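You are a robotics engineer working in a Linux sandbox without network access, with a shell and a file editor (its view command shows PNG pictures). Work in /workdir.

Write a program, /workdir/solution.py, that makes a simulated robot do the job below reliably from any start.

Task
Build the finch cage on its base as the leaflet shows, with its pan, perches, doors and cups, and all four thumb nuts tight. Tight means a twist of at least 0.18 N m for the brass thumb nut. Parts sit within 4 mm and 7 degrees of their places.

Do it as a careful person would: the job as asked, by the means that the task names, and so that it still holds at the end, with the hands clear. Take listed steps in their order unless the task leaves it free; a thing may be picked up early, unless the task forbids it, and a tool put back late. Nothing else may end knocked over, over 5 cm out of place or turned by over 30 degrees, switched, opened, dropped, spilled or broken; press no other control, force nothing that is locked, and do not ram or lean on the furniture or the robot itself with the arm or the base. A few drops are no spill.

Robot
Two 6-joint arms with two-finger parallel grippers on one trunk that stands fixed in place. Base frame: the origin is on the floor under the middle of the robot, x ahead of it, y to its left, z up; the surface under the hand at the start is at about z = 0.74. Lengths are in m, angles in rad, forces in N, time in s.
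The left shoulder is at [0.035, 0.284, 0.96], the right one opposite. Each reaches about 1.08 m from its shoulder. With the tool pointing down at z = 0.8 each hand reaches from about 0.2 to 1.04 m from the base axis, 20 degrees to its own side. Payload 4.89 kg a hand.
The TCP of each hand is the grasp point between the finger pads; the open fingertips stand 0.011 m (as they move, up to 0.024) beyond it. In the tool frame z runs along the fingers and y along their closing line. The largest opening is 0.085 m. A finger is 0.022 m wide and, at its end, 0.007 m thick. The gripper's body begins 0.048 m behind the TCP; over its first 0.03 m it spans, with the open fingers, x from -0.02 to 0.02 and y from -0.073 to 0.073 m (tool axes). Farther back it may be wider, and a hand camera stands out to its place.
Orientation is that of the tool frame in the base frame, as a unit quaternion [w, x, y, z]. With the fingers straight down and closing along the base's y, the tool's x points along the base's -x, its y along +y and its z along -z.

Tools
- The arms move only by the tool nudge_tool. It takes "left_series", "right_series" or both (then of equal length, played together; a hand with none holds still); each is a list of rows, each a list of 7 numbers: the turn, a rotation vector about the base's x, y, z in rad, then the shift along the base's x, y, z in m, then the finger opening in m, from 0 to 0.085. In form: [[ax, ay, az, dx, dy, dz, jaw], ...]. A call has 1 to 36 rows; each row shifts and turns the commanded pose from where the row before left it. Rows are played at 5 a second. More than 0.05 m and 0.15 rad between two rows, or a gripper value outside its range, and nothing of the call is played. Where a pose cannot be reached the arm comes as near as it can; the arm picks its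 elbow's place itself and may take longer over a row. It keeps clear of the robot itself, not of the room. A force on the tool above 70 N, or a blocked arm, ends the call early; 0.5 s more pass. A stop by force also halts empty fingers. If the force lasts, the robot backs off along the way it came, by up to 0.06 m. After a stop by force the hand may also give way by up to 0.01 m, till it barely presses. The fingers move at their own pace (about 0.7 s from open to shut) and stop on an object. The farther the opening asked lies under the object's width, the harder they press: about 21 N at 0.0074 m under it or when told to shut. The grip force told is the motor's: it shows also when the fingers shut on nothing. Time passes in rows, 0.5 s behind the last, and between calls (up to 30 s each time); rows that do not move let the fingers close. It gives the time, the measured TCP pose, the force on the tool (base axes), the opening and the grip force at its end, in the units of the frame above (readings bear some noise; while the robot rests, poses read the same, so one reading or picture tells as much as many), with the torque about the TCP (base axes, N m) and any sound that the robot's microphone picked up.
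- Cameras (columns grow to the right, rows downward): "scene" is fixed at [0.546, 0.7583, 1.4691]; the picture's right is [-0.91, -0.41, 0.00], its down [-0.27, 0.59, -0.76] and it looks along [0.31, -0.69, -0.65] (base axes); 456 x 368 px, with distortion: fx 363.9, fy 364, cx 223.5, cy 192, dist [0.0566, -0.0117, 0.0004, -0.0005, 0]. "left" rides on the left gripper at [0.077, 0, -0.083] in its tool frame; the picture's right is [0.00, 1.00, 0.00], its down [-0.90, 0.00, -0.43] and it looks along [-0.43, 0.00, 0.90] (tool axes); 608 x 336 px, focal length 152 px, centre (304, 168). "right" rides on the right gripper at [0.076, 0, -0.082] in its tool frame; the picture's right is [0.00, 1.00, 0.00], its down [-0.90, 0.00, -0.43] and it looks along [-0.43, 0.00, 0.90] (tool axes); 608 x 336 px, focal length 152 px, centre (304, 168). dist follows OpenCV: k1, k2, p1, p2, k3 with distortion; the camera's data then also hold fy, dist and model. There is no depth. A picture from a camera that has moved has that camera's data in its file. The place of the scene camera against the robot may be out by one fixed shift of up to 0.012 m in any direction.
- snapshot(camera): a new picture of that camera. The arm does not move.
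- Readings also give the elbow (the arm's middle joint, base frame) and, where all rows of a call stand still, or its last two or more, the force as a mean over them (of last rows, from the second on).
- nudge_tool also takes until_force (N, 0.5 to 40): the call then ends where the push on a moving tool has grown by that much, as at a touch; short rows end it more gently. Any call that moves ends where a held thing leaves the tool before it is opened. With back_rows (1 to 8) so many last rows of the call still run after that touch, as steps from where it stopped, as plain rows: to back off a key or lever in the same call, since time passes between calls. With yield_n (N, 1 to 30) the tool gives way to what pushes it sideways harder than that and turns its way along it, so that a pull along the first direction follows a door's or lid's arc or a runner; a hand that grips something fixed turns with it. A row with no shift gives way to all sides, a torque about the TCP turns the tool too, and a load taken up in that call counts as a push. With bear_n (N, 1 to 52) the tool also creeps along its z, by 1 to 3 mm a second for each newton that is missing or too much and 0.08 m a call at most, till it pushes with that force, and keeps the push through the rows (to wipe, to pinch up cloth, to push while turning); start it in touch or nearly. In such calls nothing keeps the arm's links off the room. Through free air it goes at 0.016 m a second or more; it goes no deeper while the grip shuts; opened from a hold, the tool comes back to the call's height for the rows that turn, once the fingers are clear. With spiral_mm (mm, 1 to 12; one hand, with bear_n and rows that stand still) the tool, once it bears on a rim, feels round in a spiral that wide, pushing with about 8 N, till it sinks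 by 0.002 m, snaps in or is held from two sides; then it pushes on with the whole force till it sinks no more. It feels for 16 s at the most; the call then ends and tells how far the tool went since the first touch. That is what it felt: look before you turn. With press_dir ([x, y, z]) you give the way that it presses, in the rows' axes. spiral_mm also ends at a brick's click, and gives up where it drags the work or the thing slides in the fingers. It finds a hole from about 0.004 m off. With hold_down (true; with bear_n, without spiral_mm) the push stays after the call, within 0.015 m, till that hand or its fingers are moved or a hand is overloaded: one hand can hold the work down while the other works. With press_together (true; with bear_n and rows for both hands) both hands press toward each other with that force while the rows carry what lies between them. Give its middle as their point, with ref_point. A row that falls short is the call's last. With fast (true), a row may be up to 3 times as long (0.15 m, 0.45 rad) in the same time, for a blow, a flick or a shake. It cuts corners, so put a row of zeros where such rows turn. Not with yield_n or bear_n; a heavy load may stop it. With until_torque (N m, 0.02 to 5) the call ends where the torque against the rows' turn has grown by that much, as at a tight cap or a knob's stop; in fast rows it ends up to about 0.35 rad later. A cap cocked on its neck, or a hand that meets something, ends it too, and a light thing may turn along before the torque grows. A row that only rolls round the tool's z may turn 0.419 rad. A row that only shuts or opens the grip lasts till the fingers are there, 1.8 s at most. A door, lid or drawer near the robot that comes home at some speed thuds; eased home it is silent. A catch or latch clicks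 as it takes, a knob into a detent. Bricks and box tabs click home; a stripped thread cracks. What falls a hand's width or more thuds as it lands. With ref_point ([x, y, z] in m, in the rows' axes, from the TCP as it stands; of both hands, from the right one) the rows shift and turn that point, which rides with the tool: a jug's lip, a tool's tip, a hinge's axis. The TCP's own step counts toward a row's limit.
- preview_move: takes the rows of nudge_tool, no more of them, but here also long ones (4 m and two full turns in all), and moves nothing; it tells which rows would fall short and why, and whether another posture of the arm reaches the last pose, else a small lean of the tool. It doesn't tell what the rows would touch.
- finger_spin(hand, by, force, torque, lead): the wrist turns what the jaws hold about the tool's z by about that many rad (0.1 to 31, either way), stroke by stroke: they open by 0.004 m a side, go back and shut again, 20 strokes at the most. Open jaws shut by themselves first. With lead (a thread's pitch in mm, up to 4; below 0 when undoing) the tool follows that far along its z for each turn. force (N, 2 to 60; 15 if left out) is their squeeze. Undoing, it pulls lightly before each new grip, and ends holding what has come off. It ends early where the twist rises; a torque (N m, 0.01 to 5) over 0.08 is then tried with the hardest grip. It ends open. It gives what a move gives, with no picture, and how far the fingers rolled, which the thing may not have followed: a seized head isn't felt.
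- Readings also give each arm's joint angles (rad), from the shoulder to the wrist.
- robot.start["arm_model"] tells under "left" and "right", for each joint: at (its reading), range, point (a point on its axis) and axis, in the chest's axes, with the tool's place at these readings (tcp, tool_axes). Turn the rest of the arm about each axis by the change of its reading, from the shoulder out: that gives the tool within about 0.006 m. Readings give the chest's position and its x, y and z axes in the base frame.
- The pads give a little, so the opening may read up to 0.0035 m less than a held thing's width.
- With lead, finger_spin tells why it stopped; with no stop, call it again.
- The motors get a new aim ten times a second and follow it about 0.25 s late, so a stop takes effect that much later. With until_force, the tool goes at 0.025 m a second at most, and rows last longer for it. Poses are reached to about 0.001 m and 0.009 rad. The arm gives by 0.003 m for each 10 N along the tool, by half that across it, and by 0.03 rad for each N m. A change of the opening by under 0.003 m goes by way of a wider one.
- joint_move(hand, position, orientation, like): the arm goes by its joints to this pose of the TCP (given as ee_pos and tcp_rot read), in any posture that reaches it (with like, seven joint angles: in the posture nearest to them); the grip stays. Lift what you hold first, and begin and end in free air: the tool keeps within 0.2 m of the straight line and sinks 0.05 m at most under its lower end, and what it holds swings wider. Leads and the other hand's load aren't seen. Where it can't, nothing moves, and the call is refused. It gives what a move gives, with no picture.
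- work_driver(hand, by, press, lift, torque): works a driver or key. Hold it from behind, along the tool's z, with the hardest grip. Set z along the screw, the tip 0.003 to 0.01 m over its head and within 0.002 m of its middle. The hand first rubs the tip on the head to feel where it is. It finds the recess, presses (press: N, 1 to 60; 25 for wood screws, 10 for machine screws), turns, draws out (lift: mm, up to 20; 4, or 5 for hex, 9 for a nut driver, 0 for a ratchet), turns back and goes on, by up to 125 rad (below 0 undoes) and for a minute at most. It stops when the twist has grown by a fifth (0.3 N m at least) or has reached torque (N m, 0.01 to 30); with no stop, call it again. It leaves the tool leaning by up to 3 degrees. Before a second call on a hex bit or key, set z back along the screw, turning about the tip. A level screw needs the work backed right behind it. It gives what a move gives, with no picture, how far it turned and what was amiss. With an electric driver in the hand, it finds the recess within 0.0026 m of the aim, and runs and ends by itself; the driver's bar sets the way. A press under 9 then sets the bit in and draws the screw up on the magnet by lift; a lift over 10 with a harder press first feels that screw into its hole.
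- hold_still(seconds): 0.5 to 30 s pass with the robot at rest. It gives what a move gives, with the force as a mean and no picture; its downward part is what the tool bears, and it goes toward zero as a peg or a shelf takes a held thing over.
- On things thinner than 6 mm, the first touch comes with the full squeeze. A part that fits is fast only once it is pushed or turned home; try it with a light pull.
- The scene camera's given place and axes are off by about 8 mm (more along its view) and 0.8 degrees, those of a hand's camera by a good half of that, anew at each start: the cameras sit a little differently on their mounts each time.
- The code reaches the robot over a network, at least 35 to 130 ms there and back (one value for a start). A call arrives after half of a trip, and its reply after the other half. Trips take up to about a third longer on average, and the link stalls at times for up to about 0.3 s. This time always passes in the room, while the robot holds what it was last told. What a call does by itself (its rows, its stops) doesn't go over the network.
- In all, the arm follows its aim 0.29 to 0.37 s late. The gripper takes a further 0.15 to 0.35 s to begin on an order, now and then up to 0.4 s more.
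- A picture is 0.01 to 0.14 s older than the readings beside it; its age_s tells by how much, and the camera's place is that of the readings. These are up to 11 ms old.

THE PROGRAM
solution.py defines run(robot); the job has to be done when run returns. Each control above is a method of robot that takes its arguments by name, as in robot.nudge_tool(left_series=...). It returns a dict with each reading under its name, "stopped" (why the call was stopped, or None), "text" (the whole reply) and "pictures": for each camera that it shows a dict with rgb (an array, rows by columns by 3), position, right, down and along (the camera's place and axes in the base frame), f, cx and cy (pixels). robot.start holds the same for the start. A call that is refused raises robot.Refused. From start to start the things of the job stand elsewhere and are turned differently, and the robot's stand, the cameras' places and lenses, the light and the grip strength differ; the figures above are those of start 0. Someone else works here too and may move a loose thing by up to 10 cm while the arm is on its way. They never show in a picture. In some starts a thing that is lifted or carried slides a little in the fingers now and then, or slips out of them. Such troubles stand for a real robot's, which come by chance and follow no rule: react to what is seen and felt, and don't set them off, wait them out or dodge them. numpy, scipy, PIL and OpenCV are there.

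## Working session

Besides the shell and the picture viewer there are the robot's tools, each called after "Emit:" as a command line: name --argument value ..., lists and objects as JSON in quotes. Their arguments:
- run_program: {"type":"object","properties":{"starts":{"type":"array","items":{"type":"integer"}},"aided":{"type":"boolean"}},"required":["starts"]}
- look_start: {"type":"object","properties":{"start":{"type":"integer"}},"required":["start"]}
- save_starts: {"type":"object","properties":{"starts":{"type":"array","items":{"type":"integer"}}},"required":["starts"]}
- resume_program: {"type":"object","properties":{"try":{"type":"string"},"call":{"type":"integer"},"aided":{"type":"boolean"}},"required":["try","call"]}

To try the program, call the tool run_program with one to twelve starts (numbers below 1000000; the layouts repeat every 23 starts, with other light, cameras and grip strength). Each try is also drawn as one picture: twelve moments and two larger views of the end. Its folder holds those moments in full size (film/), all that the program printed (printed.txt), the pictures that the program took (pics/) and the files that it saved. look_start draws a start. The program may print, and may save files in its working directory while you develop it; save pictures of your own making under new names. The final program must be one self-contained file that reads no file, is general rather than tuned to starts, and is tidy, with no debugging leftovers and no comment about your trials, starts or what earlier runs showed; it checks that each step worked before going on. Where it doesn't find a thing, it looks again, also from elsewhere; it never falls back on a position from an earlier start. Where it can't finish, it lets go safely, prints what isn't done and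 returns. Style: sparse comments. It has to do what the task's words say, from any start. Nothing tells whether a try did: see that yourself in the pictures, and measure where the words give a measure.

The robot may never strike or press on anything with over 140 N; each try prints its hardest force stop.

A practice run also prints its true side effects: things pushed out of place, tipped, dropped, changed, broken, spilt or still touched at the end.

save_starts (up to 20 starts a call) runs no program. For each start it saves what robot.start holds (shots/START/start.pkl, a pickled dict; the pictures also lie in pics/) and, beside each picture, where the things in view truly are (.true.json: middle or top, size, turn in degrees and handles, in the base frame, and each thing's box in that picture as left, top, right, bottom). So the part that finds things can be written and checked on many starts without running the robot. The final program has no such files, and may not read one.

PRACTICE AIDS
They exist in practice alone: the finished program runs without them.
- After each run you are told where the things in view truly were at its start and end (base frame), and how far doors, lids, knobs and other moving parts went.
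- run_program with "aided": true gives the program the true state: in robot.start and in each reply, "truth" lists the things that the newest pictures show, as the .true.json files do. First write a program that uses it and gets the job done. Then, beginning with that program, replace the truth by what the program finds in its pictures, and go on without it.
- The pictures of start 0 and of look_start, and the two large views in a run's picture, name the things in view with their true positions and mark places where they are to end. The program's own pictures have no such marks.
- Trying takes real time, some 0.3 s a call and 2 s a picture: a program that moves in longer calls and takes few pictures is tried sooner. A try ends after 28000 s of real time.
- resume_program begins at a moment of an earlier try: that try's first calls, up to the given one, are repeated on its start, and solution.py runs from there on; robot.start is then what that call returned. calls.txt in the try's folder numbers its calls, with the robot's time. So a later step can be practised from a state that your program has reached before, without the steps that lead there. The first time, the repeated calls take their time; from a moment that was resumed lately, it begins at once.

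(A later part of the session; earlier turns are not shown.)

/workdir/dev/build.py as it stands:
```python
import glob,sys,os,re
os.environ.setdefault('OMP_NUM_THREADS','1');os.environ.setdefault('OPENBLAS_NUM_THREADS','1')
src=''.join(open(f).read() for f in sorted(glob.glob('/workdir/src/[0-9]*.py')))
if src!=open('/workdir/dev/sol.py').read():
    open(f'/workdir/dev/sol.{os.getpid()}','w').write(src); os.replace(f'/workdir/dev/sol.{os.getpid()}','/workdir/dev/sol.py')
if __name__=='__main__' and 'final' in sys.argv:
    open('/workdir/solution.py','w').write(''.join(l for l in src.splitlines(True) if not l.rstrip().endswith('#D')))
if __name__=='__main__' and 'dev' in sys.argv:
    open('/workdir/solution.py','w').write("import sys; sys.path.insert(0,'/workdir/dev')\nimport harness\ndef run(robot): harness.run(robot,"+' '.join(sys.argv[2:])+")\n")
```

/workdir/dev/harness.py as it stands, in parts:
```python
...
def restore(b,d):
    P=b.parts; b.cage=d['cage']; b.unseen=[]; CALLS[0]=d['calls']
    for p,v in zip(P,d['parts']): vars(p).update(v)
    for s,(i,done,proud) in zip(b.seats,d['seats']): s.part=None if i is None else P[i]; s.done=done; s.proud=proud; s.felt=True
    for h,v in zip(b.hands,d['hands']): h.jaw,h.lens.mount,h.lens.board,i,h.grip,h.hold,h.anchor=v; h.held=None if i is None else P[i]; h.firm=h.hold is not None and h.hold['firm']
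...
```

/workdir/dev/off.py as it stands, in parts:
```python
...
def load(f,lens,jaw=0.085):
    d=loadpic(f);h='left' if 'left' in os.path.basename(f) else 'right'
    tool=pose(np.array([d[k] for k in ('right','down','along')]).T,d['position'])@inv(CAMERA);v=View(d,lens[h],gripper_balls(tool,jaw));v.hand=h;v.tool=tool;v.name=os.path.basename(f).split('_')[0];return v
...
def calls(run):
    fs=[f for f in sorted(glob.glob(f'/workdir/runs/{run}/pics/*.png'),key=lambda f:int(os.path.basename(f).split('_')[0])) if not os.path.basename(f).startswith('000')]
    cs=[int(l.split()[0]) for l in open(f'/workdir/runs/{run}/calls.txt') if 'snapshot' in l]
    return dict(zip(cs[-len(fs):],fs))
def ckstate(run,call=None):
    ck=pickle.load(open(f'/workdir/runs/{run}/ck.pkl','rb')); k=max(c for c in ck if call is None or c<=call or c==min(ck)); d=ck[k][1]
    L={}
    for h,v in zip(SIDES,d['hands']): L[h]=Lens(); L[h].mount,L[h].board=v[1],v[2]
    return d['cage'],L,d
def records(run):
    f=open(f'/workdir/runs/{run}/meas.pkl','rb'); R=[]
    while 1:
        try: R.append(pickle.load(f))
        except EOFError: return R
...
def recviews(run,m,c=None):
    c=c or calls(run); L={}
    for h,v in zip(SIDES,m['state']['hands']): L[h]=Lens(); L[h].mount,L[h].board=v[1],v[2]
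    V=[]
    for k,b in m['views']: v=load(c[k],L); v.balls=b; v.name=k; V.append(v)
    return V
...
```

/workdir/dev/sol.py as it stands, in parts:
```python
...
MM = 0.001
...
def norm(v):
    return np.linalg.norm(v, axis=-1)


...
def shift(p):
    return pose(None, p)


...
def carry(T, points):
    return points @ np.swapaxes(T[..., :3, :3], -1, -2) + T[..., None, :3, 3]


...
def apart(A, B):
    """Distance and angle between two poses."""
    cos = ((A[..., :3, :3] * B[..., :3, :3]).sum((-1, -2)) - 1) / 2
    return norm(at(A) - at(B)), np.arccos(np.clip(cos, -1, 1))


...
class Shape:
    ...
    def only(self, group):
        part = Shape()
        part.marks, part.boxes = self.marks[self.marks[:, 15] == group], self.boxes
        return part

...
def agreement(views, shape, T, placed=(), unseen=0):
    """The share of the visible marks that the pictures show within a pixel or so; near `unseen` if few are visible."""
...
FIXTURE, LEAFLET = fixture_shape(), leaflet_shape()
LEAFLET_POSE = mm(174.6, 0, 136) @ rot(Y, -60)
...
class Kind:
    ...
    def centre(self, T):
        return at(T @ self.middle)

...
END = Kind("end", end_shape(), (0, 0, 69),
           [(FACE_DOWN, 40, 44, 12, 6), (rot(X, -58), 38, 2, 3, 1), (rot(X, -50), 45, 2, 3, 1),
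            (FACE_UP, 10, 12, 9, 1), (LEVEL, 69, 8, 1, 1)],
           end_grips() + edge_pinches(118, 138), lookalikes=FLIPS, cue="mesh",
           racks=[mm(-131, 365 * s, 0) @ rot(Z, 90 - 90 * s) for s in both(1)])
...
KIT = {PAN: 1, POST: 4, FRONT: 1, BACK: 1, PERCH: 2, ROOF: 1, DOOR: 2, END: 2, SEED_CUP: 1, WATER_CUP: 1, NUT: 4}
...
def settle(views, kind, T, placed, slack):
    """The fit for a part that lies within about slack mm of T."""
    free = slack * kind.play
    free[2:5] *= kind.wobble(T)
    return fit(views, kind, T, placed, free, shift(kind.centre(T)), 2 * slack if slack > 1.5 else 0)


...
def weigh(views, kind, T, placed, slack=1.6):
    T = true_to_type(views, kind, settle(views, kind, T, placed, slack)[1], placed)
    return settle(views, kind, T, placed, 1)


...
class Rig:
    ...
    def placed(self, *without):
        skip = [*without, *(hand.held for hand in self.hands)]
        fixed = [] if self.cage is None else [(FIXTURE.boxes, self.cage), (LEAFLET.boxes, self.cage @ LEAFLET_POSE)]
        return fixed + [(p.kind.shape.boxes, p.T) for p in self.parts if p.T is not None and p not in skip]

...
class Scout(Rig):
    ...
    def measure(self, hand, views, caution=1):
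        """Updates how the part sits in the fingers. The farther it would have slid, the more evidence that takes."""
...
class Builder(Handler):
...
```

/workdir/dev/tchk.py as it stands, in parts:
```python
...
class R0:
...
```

View /tmp/a.png

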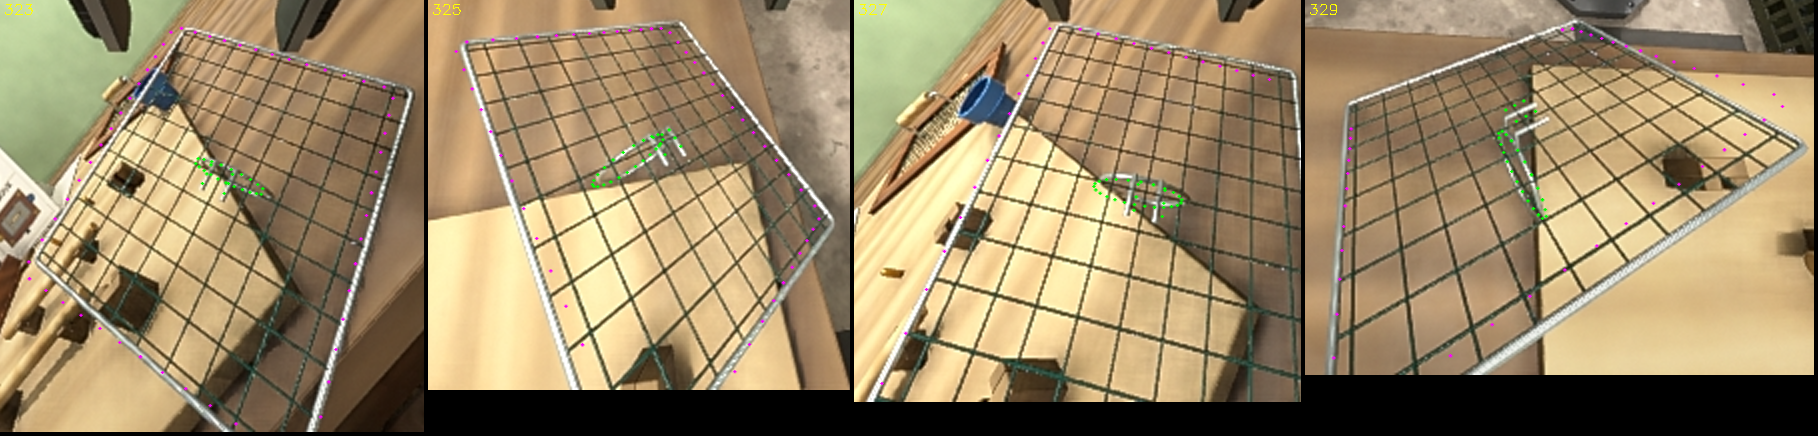

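```bash
cd /workdir/dev; cat > tflip.py <<'E'
from tchk import *
for run in sys.argv[1:]:
    run=os.path.basename(run); c=calls(run); o=[]
    for m in records(run):
        if len(m['views'])<2: continue
        b=Builder(R0)
        try: harness.restore(b,m['state'])
        except Exception as e: break
        h=[h for h in b.hands if h.name==m['hand']][0]; h.T,h.width,h.firm=m['T'],m['width'],True; k=h.held.kind
        if k not in (END,BACK,FRONT,DOOR): continue
        V=recviews(run,m,c); b.measure(h,V); T=h.T@h.grip; P=b.placed()
        F=[fit(V,k,U,P,.5*k.play,shift(k.centre(T)),0) for U in T@k.lookalikes]
        t=[agreement(V,k.shape.only(TELLTALE),U,P) for s,U in F]; s=[f[0] for f in F]
        if t[0]-max(t[1:])<.15: o.append('%s%d:%.2f/%.2f(%d) c%.2f/%.2f'%(k.name[0],m['call'],t[0],max(t[1:]),1+np.argmax(t[1:]),s[0],max(s[1:])))
        else: o.append(k.name[0])
    print(run[1:3]+run[9:].rjust(4),*[x.replace('0.','.') for x in o],flush=True)
E
R=$(ls -d ../runs/02[5-7]* ../runs/03[02]*); time (echo $R | tr ' ' '\n' | xargs -P2 -n 9 python3 tflip.py)
```

```text
30 205 b177:.50/.37(2) c.61/.58 f198:.58/.47(2) c.58/.55 e e d d d321:.69/.58(5) c.57/.53 d336:.69/.56(7) c.61/.51 d360:.59/.46(6) c.63/.43 d362:.56/.42(7) c.59/.41 d371:.66/.52(1) c.66/.56
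25  47 b205:.52/.40(2) c.59/.56 f226:.62/.48(3) c.62/.57 e e e e d348:.55/.54(4) c.62/.42 d350:.56/.54(4) c.65/.44 d359:.72/.62(3) c.60/.54 d d d392:.60/.52(3) c.59/.50
30 238 b f194:.57/.45(3) c.60/.60 e e d304:.54/.51(7) c.63/.60 d306:.55/.57(7) c.60/.56 d d d d348:.52/.47(2) c.60/.55
30 265 b185:.48/.36(2) c.60/.56 f e e d d323:.62/.54(2) c.66/.60 d d d371:.66/.56(7) c.68/.58 d373:.61/.53(7) c.66/.60 d
25  55 b b b202:.48/.36(2) c.64/.62 b210:.27/.39(3) c.30/.33 b b b f e e d367:.57/.59(4) c.63/.54 d369:.63/.51(6) c.67/.60 d378:.76/.61(3) c.60/.53 d d d415:.64/.49(1) c.58/.51
25  56 b220:.43/.35(1) c.59/.55 f241:.65/.50(3) c.73/.66 e e d348:.62/.52(7) c.65/.57 d d359:.52/.56(1) c.58/.54 d d d392:.47/.41(4) c.57/.54
30  61 b217:.50/.48(3) c.60/.61 b223:.38/.39(1) c.63/.61 b225:.35/.37(1) c.59/.59 b b b245:.46/.41(2) c.64/.63 f e e d375:.57/.57(5) c.69/.28 d377:.57/.57(5) c.67/.27 d d d d467:.61/.56(1) c.64/.57
25  65 b217:.44/.45(3) c.60/.57 f238:.58/.48(2) c.64/.55 f243:.58/.51(2) c.61/.57 f249:.60/.51(2) c.61/.57 e e e e e e d383:.51/.43(7) c.62/.58 d385:.61/.47(1) c.62/.57 d394:.65/.63(3) c.62/.56 d415:.61/.56(2) c.62/.54 d417:.55/.56(2) c.63/.57 d
32  13 b229:.42/.28(1) c.59/.56 f250:.59/.50(2) c.63/.56 e e299:.25/.67(1) c.60/.73 e302:.21/.65(1) c.57/.68 e311:.29/.42(1) c.56/.61 d380:.66/.54(4) c.58/.50 d d387:.72/.60(3) c.72/.65 d396:.71/.59(4) c.61/.54 d d d430:.61/.53(3) c.65/.59
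26  55 b191:.38/.40(1) c.58/.55 b197:.28/.33(1) c.62/.62 b202:.33/.31(1) c.60/.57 b b b b
32  18 b f e e d d312:.53/.41(7) c.61/.56 d d343:.57/.49(5) c.64/.58 d d354:.66/.57(3) c.61/.52
27  49 b b175:.40/.42(3) c.61/.60 b f e e d313:.62/.53(5) c.63/.42 d315:.65/.51(5) c.69/.44 d324:.71/.61(3) c.59/.53 d346:.53/.47(7) c.65/.34 d d
32  36 b222:.38/.36(1) c.58/.55 f243:.61/.47(2) c.63/.55 f f e e d363:.65/.50(6) c.61/.52 d d374:.76/.69(3) c.58/.50 d401:.56/.51(3) c.67/.66 d403:.61/.54(1) c.64/.60 d412:.58/.54(1) c.59/.52
27  50 b175:.46/.36(1) c.58/.54 f196:.55/.46(3) c.60/.56 e e d d d319:.62/.58(3) c.55/.47 d d343:.64/.51(5) c.66/.59 d352:.46/.50(3) c.57/.55
32  41 b f e e d d d d d343:.67/.56(7) c.62/.54 d352:.58/.44(3) c.55/.49
27  51 b192:.31/.35(1) c.58/.58 f214:.65/.51(3) c.63/.56 e e d322:.57/.55(3) c.59/.54 d324:.61/.53(5) c.63/.58 d334:.65/.55(3) c.60/.53 d361:.66/.55(7) c.63/.53 d363:.63/.54(7) c.64/.55 d
27  61 b208:.45/.42(2) c.62/.61 b214:.45/.36(1) c.60/.58 b219:.53/.38(2) c.62/.58 b224:.38/.34(2) c.60/.59 b b234:.50/.39(1) c.61/.57 b b b b b f283:.63/.50(2) c.58/.54 e e d d396:.56/.49(2) c.59/.54 d d424:.39/.58(3) c.52/.54 d461:.54/.59(5) c.67/.59 d463:.62/.54(5) c.65/.62 d472:.61/.58(3) c.63/.55
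real	1m58.174s
user	3m25.605s
sys	0m4.044s
```

```bash
cd /workdir/dev; cat > tflip2.py <<'E'
from off import *
import re
kinds=[k for k,n in KIT.items() for _ in range(n)]
for run in sys.argv[1:]:
    run=os.path.basename(run); c=calls(run); o=[]
    for l in open(f'/workdir/runs/{run}/log.txt'):
        m=re.match(r'(\d+) track end ([\d.]+)(\[.*?\])',l)
        if not m: continue
        n=int(m[1]); C,L,d=ckstate(run,n); V=[load(c[k],L,.06) for k in sorted(k for k in c if k<=n)[-2:]]; x=carry(C,np.array([eval(m[3])])*MM)[0]
        me=min((p for k,p in zip(kinds,d['parts']) if k is END and p['T'] is not None),key=lambda p:norm(END.centre(p['T'])-x))
        P=[(FIXTURE.boxes,C),(LEAFLET.boxes,C@LEAFLET_POSE)]+[(k.shape.boxes,p['T']) for k,p in zip(kinds,d['parts']) if p['T'] is not None and p is not me]
        T0=shift(x-END.centre(me['T']))@me['T']; r=[]
        for flip in END.lookalikes:
            s,T=settle(V,END,T0@flip,P,2); s2,U=weigh(V,END,T,P); r.append('%d'%apart(U,T0@END.lookalikes)[1].argmin())
            if s2<s-.03: r.append('(%.2f>%.2f)'%(s,s2))
        o.append(f'{n}:'+''.join(r)+' %.2f'%s2)
    print(run,*o,flush=True)
E
R=$(ls -d ../runs/02[2357]* ../runs/03[02]*); time (echo $R | tr ' ' '\n' | xargs -P2 -n 12 python3 tflip2.py)
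```

```text
022_start10 290:0000 0.67 311:0000 0.71
027_start49 219:0000 0.59 240:0000 0.67
022_start18 224:0000 0.73 246:0000 0.63
027_start50 209:0000 0.69 230:0000 0.73
022_start20 216:0000 0.75 238:0000 0.69
027_start51 226:0000 0.71 249:0000 0.72
022_start8 254:0000 0.76 276:0000 0.69
027_start61 296:0000 0.72 318:0000 0.68
030_start205 212:0000 0.68 234:0000 0.61
023_start25 381:0000 0.73 398:1011 0.28 419:0000 0.69
030_start238 207:0000 0.69 228:0000 0.63
023_start34 207:0000 0.75 228:0000 0.69
023_start36
023_start38
030_start265 220:0000 0.68 241:0000 0.68
025_start47 239:0000 0.70 260:0000 0.65
030_start61 279:0000 0.72 300:0000 0.75
025_start55 270:0000 0.73 292:0003 0.66
025_start56 253:0000 0.72 275:0000 0.69
032_start13 263:0000 0.71 285:0000 0.45 289:0000 0.47
025_start65 262:0000 0.73 283:0000 0.68
032_start18 211:0000 0.70 233:0000 0.68
032_start36 266:0000 0.72 288:0000 0.50
032_start41 209:0000 0.70 231:0000 0.66
real	0m14.141s
user	0m25.591s
sys	0m0.305s
```

```bash
cd /workdir; wc -l src/*.py; cat src/80_build.py
```

```text
   211 src/10_geom.py
   145 src/20_shape.py
   294 src/30_vision.py
   209 src/40_parts.py
    93 src/41_grips.py
   152 src/42_kinds.py
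   216 src/45_find.py
   255 src/50_rig.py
   186 src/60_scout.py
   212 src/70_handle.py
   262 src/80_build.py
  2235 total


# ---------------------------------------------------------------- building

PITCH = 0.001
TWISTS = (0.3, 0.21)  # N m: what a nut is tightened to, and what will do if the pads slip before that
SWEEP_STEP = 8


class Builder(Handler):
    def __init__(self, robot):
        super().__init__(robot)
        self.steps = leaflet()
        self.seats = sum(self.steps, [])
        self.doubtful = []

    def build(self):
        for step in self.steps:
            patience = 8 + 2 * len(step)
            while seats := [seat for seat in step if not seat.done]:
                checkpoint(self, seats)  #D
                try:
                    self.add(seats)
                except Trouble as trouble:
                    log("TROUBLE", trouble)  #D
                    patience -= 1
                    if not patience:
                        raise
                    print(f"Trying again: {trouble}.")

    def add(self, seats):
        """Fills one of these seats."""
        seat = next((seat for seat in seats if seat.part), None)
        if seat is None:
            hand = next((hand for hand in self.hands if hand.held), None) or self.pick_up(seats)
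            for _ in range(3):
                costs = [self.berths(hand, hand.held, seat, inv(hand.grip)[None], np.array([hand.width]), 0.3)[0]
                         for seat in seats]
                if hand.firm and np.isfinite(costs).any():
                    break
                hand = self.hand_over(hand, seats)
            else:
                raise Trouble(f"no good grip on the {hand.held.kind.name}")
            k, twin = np.unravel_index(np.argmin(costs + FAR_SEAT_COST * np.arange(len(seats))[:, None]), np.shape(costs))
            seat = seats[k]
            self.put_in(hand, seat, seat.kind.twins[twin])
        if seat.thread:
            if not (self.tighten(seat) and self.in_place(seat)):
                self.doubtful.append(seat)
        elif not self.in_place(seat):
            seat.vacate()
            raise Trouble(f"the {seat.name} is not in its place")
        seat.done = True

    def put_in(self, hand, seat, twin):
        def home():
            return self.target(seat) @ twin @ inv(hand.grip)

        part, R = hand.held, self.cage[:3, :3]
        log("put", seat.name, hand.name, "tool z", home()[:3, 2], "x", home()[:3, 0])  #D
        self.park(hand.other)
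        self.go(hand, shift(R @ seat.hover) @ home())
        try:
            if not seat.thread:
                self.watch(hand, [home(), backed(home(), APPROACH), shift(-seat.run / 2 * R @ seat.way) @ home()])
            self.take_measure(hand, seat, home)
            seat.felt = (self.start_thread if seat.thread else self.feel_in)(hand, seat, home)
        except Trouble:
            if hand.held or seat.thread:
                raise
            seat.felt = False  # it has slipped here, perhaps into its place
        if hand.held and not seat.felt:
            self.slide(hand, shift(R @ seat.hover) @ home())
            self.set_down(hand, anyhow=False)
            raise Trouble(f"the {seat.name} would not go in")
        part.T, part.built, part.fell_from, seat.part = self.target(seat), True, None, part
        self.let_go(hand)

    def take_measure(self, hand, seat, home, caution=1):
        views = [self.snap(hand)] if seat.thread else self.snap_both()
        self.measure(hand, views, caution)
        self.follow_base(views)
        tool = inv(self.target(seat)) @ home()
        if not hand.firm or np.isinf(self.berths(hand, hand.held, seat, tool[None], np.array([hand.width]), 0)[0, 0]):
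            self.feel(hand, shift(0.015 * Z) @ hand.T, 6, 0.005)
            raise Trouble(f"the {seat.kind.name} has shifted in the fingers")

    def caught(self, hand, steps):
        """Whether the held part is stopped before the end of each of these steps."""
        return all(self.feel(hand, T, 3, 0.001) for T in shift(steps) @ hand.T)

    def feel_in(self, hand, seat, home):
        """Feels for the seat's mouth and slides the part home. Tells whether it got there."""
        R = self.cage[:3, :3]
        way = R @ seat.way
        across = np.array([np.cross(way, R[:, 1]), R[:, 1]])

        def to_go():
            return (at(home()) - at(hand.T)) @ way

        def push(goal, force, step):
            return self.feel(hand, goal, force, step) or hand.force @ way < -2

        short = 0.004
        for k, aside in enumerate(seat.probes @ across):
            mouth = shift(aside - (seat.run + 0.004) * way) @ home()
            blocked = self.feel(hand, mouth, 3, 0.005)
            astray = norm(across @ (at(hand.T) - at(mouth)))
            if blocked and seat.kind is DOOR:  # it has met the front, and the channels lie just before that
                mouth = shift(R[:, 0] * ((at(hand.T) - at(mouth)) @ R[:, 0] - 0.0012)) @ mouth
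                self.slide(hand, mouth, yield_n=30)
            elif not blocked and astray > 0.4 * seat.slop:
                self.slide(hand, mouth, yield_n=30)
            self.feel(hand, shift((seat.catch + 0.007) * way) @ mouth, 4 if seat.kind is POST else 2.5, 0.0013)
            log("probe", k, (seat.run - to_go()) * 1e3, show(self, seat.kind, 0, hand.T @ hand.grip)[4:])  #D
            if seat.run - to_go() > seat.catch:
                beyond = shift(aside / 2 + 0.002 * way) @ home()
                bottomed = push(beyond, 4, 0.005)
                if to_go() > 0.0015:
                    bottomed = push(beyond, 8, 0.005)
                bottomed = bottomed or push(shift(0.009 * way) @ beyond, 2, 0.0013)
                log("left", to_go() * 1e3, bottomed)  #D
                if bottomed and to_go() < short:
                    return True
                short += 0.02 if seat.kind is POST else 0.004
            self.slide(hand, shift(min(to_go() - seat.run - 0.005, -0.003) * way) @ hand.T, 0.01, yield_n=30)
            if k % 5 == 3 or seat.kind.size > 0.06 or astray > 0.003:
                if seat.kind is DOOR:
                    self.slide(hand, shift(R @ seat.hover) @ home())
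                self.take_measure(hand, seat, home, caution=0.85**k)
        return False

    def start_thread(self, hand, seat, home):
        """Feels a nut onto its stud and gives it a first turn. Tells whether it runs."""
        wiggle = np.outer(both(0.002), X)
        for width in (5, 8):
            self.feel(hand, shift((seat.run + 0.007) * Z) @ home(), 3, 0.005)
            self.feel(hand, shift(-0.002 * Z) @ home(), 2, 0.002)
            log("touch", (at(hand.T) - at(home())) * 1e3)  #D
            caught = hand.T[2, 3] < home()[2, 3] + 0.0015 and self.caught(hand, wiggle)
            if not caught:
                self.play(hand, [hand.T] * 2, bear_n=4, spiral_mm=width, press_dir=[0, 0, -1])
                log("spiral", (at(hand.T) - at(home())) * 1e3)  #D
            if caught or self.caught(hand, wiggle):
                start = hand.T
                if not self.play(hand, self.sweep(hand, seat, start[None], True)[1:12], until_torque=TWISTS[-1]):
                    return True
                self.slide(hand, start)
            self.feel(hand, shift(0.01 * Z) @ hand.T, 6)
            self.take_measure(hand, seat, home)
        return False

    def in_place(self, seat):
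        """Whether the part sits in its place; looks from nearer by if the first look leaves a doubt."""
        def shows(views, reach, needed, within):
            score, T = fit(views, kind, target, placed, kind.play, middle, reach)
            if kind is POST:  # it could stand beside its rod
                rivals = rival_fits(views, kind, target, placed, kind.play * (2, 2, 2, 1, 1, 1), middle, self.random)
                T = max([(score + 0.11, T), *rivals], key=lambda rival: rival[0])[1]
            log("check", seat.name, score, (kind.centre(T) - kind.centre(target)) * 1e3, rotvec(T @ inv(target)) / DEG, show(self, kind, 0, target)[4:])  #D
            return score > needed and norm(kind.centre(T) - at(middle)) < within

        kind, target = seat.kind, self.target(seat)
        placed, middle = self.placed(seat.part), shift(kind.centre(target))
        usual = FAIR if kind is DOOR else SURE if kind in (BACK, FRONT) else CERTAIN
        if shows(self.snap_both(), 3, usual, 0.004):
            return True
        close_ups = self.look(kind.points(target), 2)
        return any(shows(close_ups, reach, usual - 0.1 * seat.felt, 0.004 + 0.001 * seat.felt) for reach in (3, 6, 9))

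    def sweep(self, hand, seat, tools, from_here=False):
        """The longest clockwise swing about the nut's stud that one of these tool poses allows."""
        T = about(at(self.target(seat)), rot(Z, -np.arange(0, 360, SWEEP_STEP))) @ tools[:, None]
        opening = NUT_WIDTH + RELEASE
        world = self.world(hand, seat.part, other_at=hand.other.rest)
        free = hand.effort([(T, opening), (shift(0.02 * Z) @ T, opening)], world) < 2.5
        joints = solve_arm(hand.side, T)[0]
        joined = free & np.roll(free, -1, 1) & (abs(np.roll(joints, -1, 1) - joints).max(-1) < 0.45)
        steps = sum(np.cumprod([np.roll(joined, -k, 1) for k in range(T.shape[1] - 1)], 0))
        k, first = (0, 0) if from_here else np.unravel_index(steps.argmax(), steps.shape)
        return np.roll(T[k], -first, 0)[:max(steps[k, first], 2) + 1]

    def tighten(self, seat):
        """Runs the nut down its stud stroke by stroke, then twists it. Tells whether it is tight."""
        def raised(poses, by=0):
            return shift(np.multiply.outer(np.maximum(seat.proud + by, 0), Z)) @ poses

        tools = self.cage @ seat.T @ mm(0, 0, 1.5) @ nut_grips()[0]["tool"][::2]
        sweep, hand = max(((self.sweep(h, seat, tools), h) for h in self.hands), key=lambda s: len(s[0]))
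        sink = np.arange(len(sweep)) * SWEEP_STEP / 360 * PITCH
        log("sweep", hand.name, len(sweep), sweep[0, :3, 2])  #D
        self.park(hand.other)
        self.go(hand, raised(sweep[0], 0.022), NUT_WIDTH + RELEASE)
        self.feel(hand, raised(sweep[0]), 4, 0.005)
        try:
            while seat.proud > -2 * PITCH:
                self.set_jaw(hand, NUT_WIDTH - SQUEEZE)
                if not feels_like(hand.width, NUT_WIDTH):
                    seat.vacate()
                    raise Trouble(f"the {seat.name} has come off its stud")
                snug = self.play(hand, raised(sweep, -sink)[:0:-3][::-1], fast=True, until_torque=TWISTS[-1])
                reached = apart(sweep, hand.T)[1].argmin()
                seat.proud -= max(sink[reached], 0.2 * PITCH)
                self.play(hand, [hand.T, *raised(sweep[:reached + 1:3][::-1])], NUT_WIDTH + RELEASE, fast=True)
                if (snug or seat.proud < 0) and self.twist_tight(hand, raised(sweep[0]), at(seat.part.T)):
                    log("tight at", seat.proud * 1e3)  #D
                    seat.proud = 0
                    seat.part.T = self.target(seat)
                    return True
            return False
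        finally:
            self.set_jaw(hand, NUT_WIDTH + RELEASE)
            self.slide(hand, shift(0.025 * Z) @ hand.T, 0.012)

    def twist_tight(self, hand, start, stud):
        for torque in TWISTS:
            self.slide(hand, start, yield_n=30)
            self.set_jaw(hand, NUT_WIDTH - SQUEEZE)
            stopped = self.play(hand, about(stud, rot(Z, -np.arange(2, 41, 2))) @ hand.T, until_torque=torque)
            log("twist", torque, stopped, apart(start, hand.T)[1] / DEG, hand.torque * 100)  #D
            self.set_jaw(hand, NUT_WIDTH + RELEASE)
            if stopped:
                return True
        self.slide(hand, start)
        return False

    def ease_front_in(self, force=1.5):
        """Takes up the front's play with a fingertip, and so the slack of perches that have crept against it."""
        touches = self.cage @ mm(-ROD_X, 0, RAIL + BRACKET_Z) @ leaning([70])
        touches, inward = backed(touches, fingertip(0)), self.cage[:3, 0]
        starts = shift(-0.025 * inward) @ touches
        stages = [(starts, 0), (shift(-0.012 * inward) @ touches, 0)]
        costs = np.array([hand.effort(stages, self.world(hand, other_at=hand.other.rest)) for hand in self.hands])
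        side, k = np.unravel_index(costs.argmin(), costs.shape)
        hand = self.hands[side]
        log("ease", hand.name, costs, starts[k][:3, 2])  #D
        self.park(hand.other)
        self.go(hand, starts[k], 0.004)
        self.feel(hand, shift(-0.01 * inward) @ touches[k], 3, 0.005)
        self.feel(hand, shift(0.001 * inward) @ touches[k], force, 0.0005)
        self.slide(hand, starts[k], 0.008)

    def withdraw(self):
        for hand in sorted(self.hands, key=lambda hand: hand.held is None):
            try:
                if hand.held:
                    self.set_down(hand)
                self.park(hand)
            except Trouble as trouble:
                print(f"While withdrawing: {trouble}.")


def run(robot):
    builder = Builder(robot)
    try:
        builder.survey()
        builder.build()
    except Trouble as trouble:
        print(f"Giving up: {trouble}.")
    builder.withdraw()
    missing = [seat.name for seat in builder.seats if not seat.done or seat in builder.doubtful]
    print("Not done: " + ", ".join(missing) + "." if missing else "The cage is built and its nuts are tight.")
```

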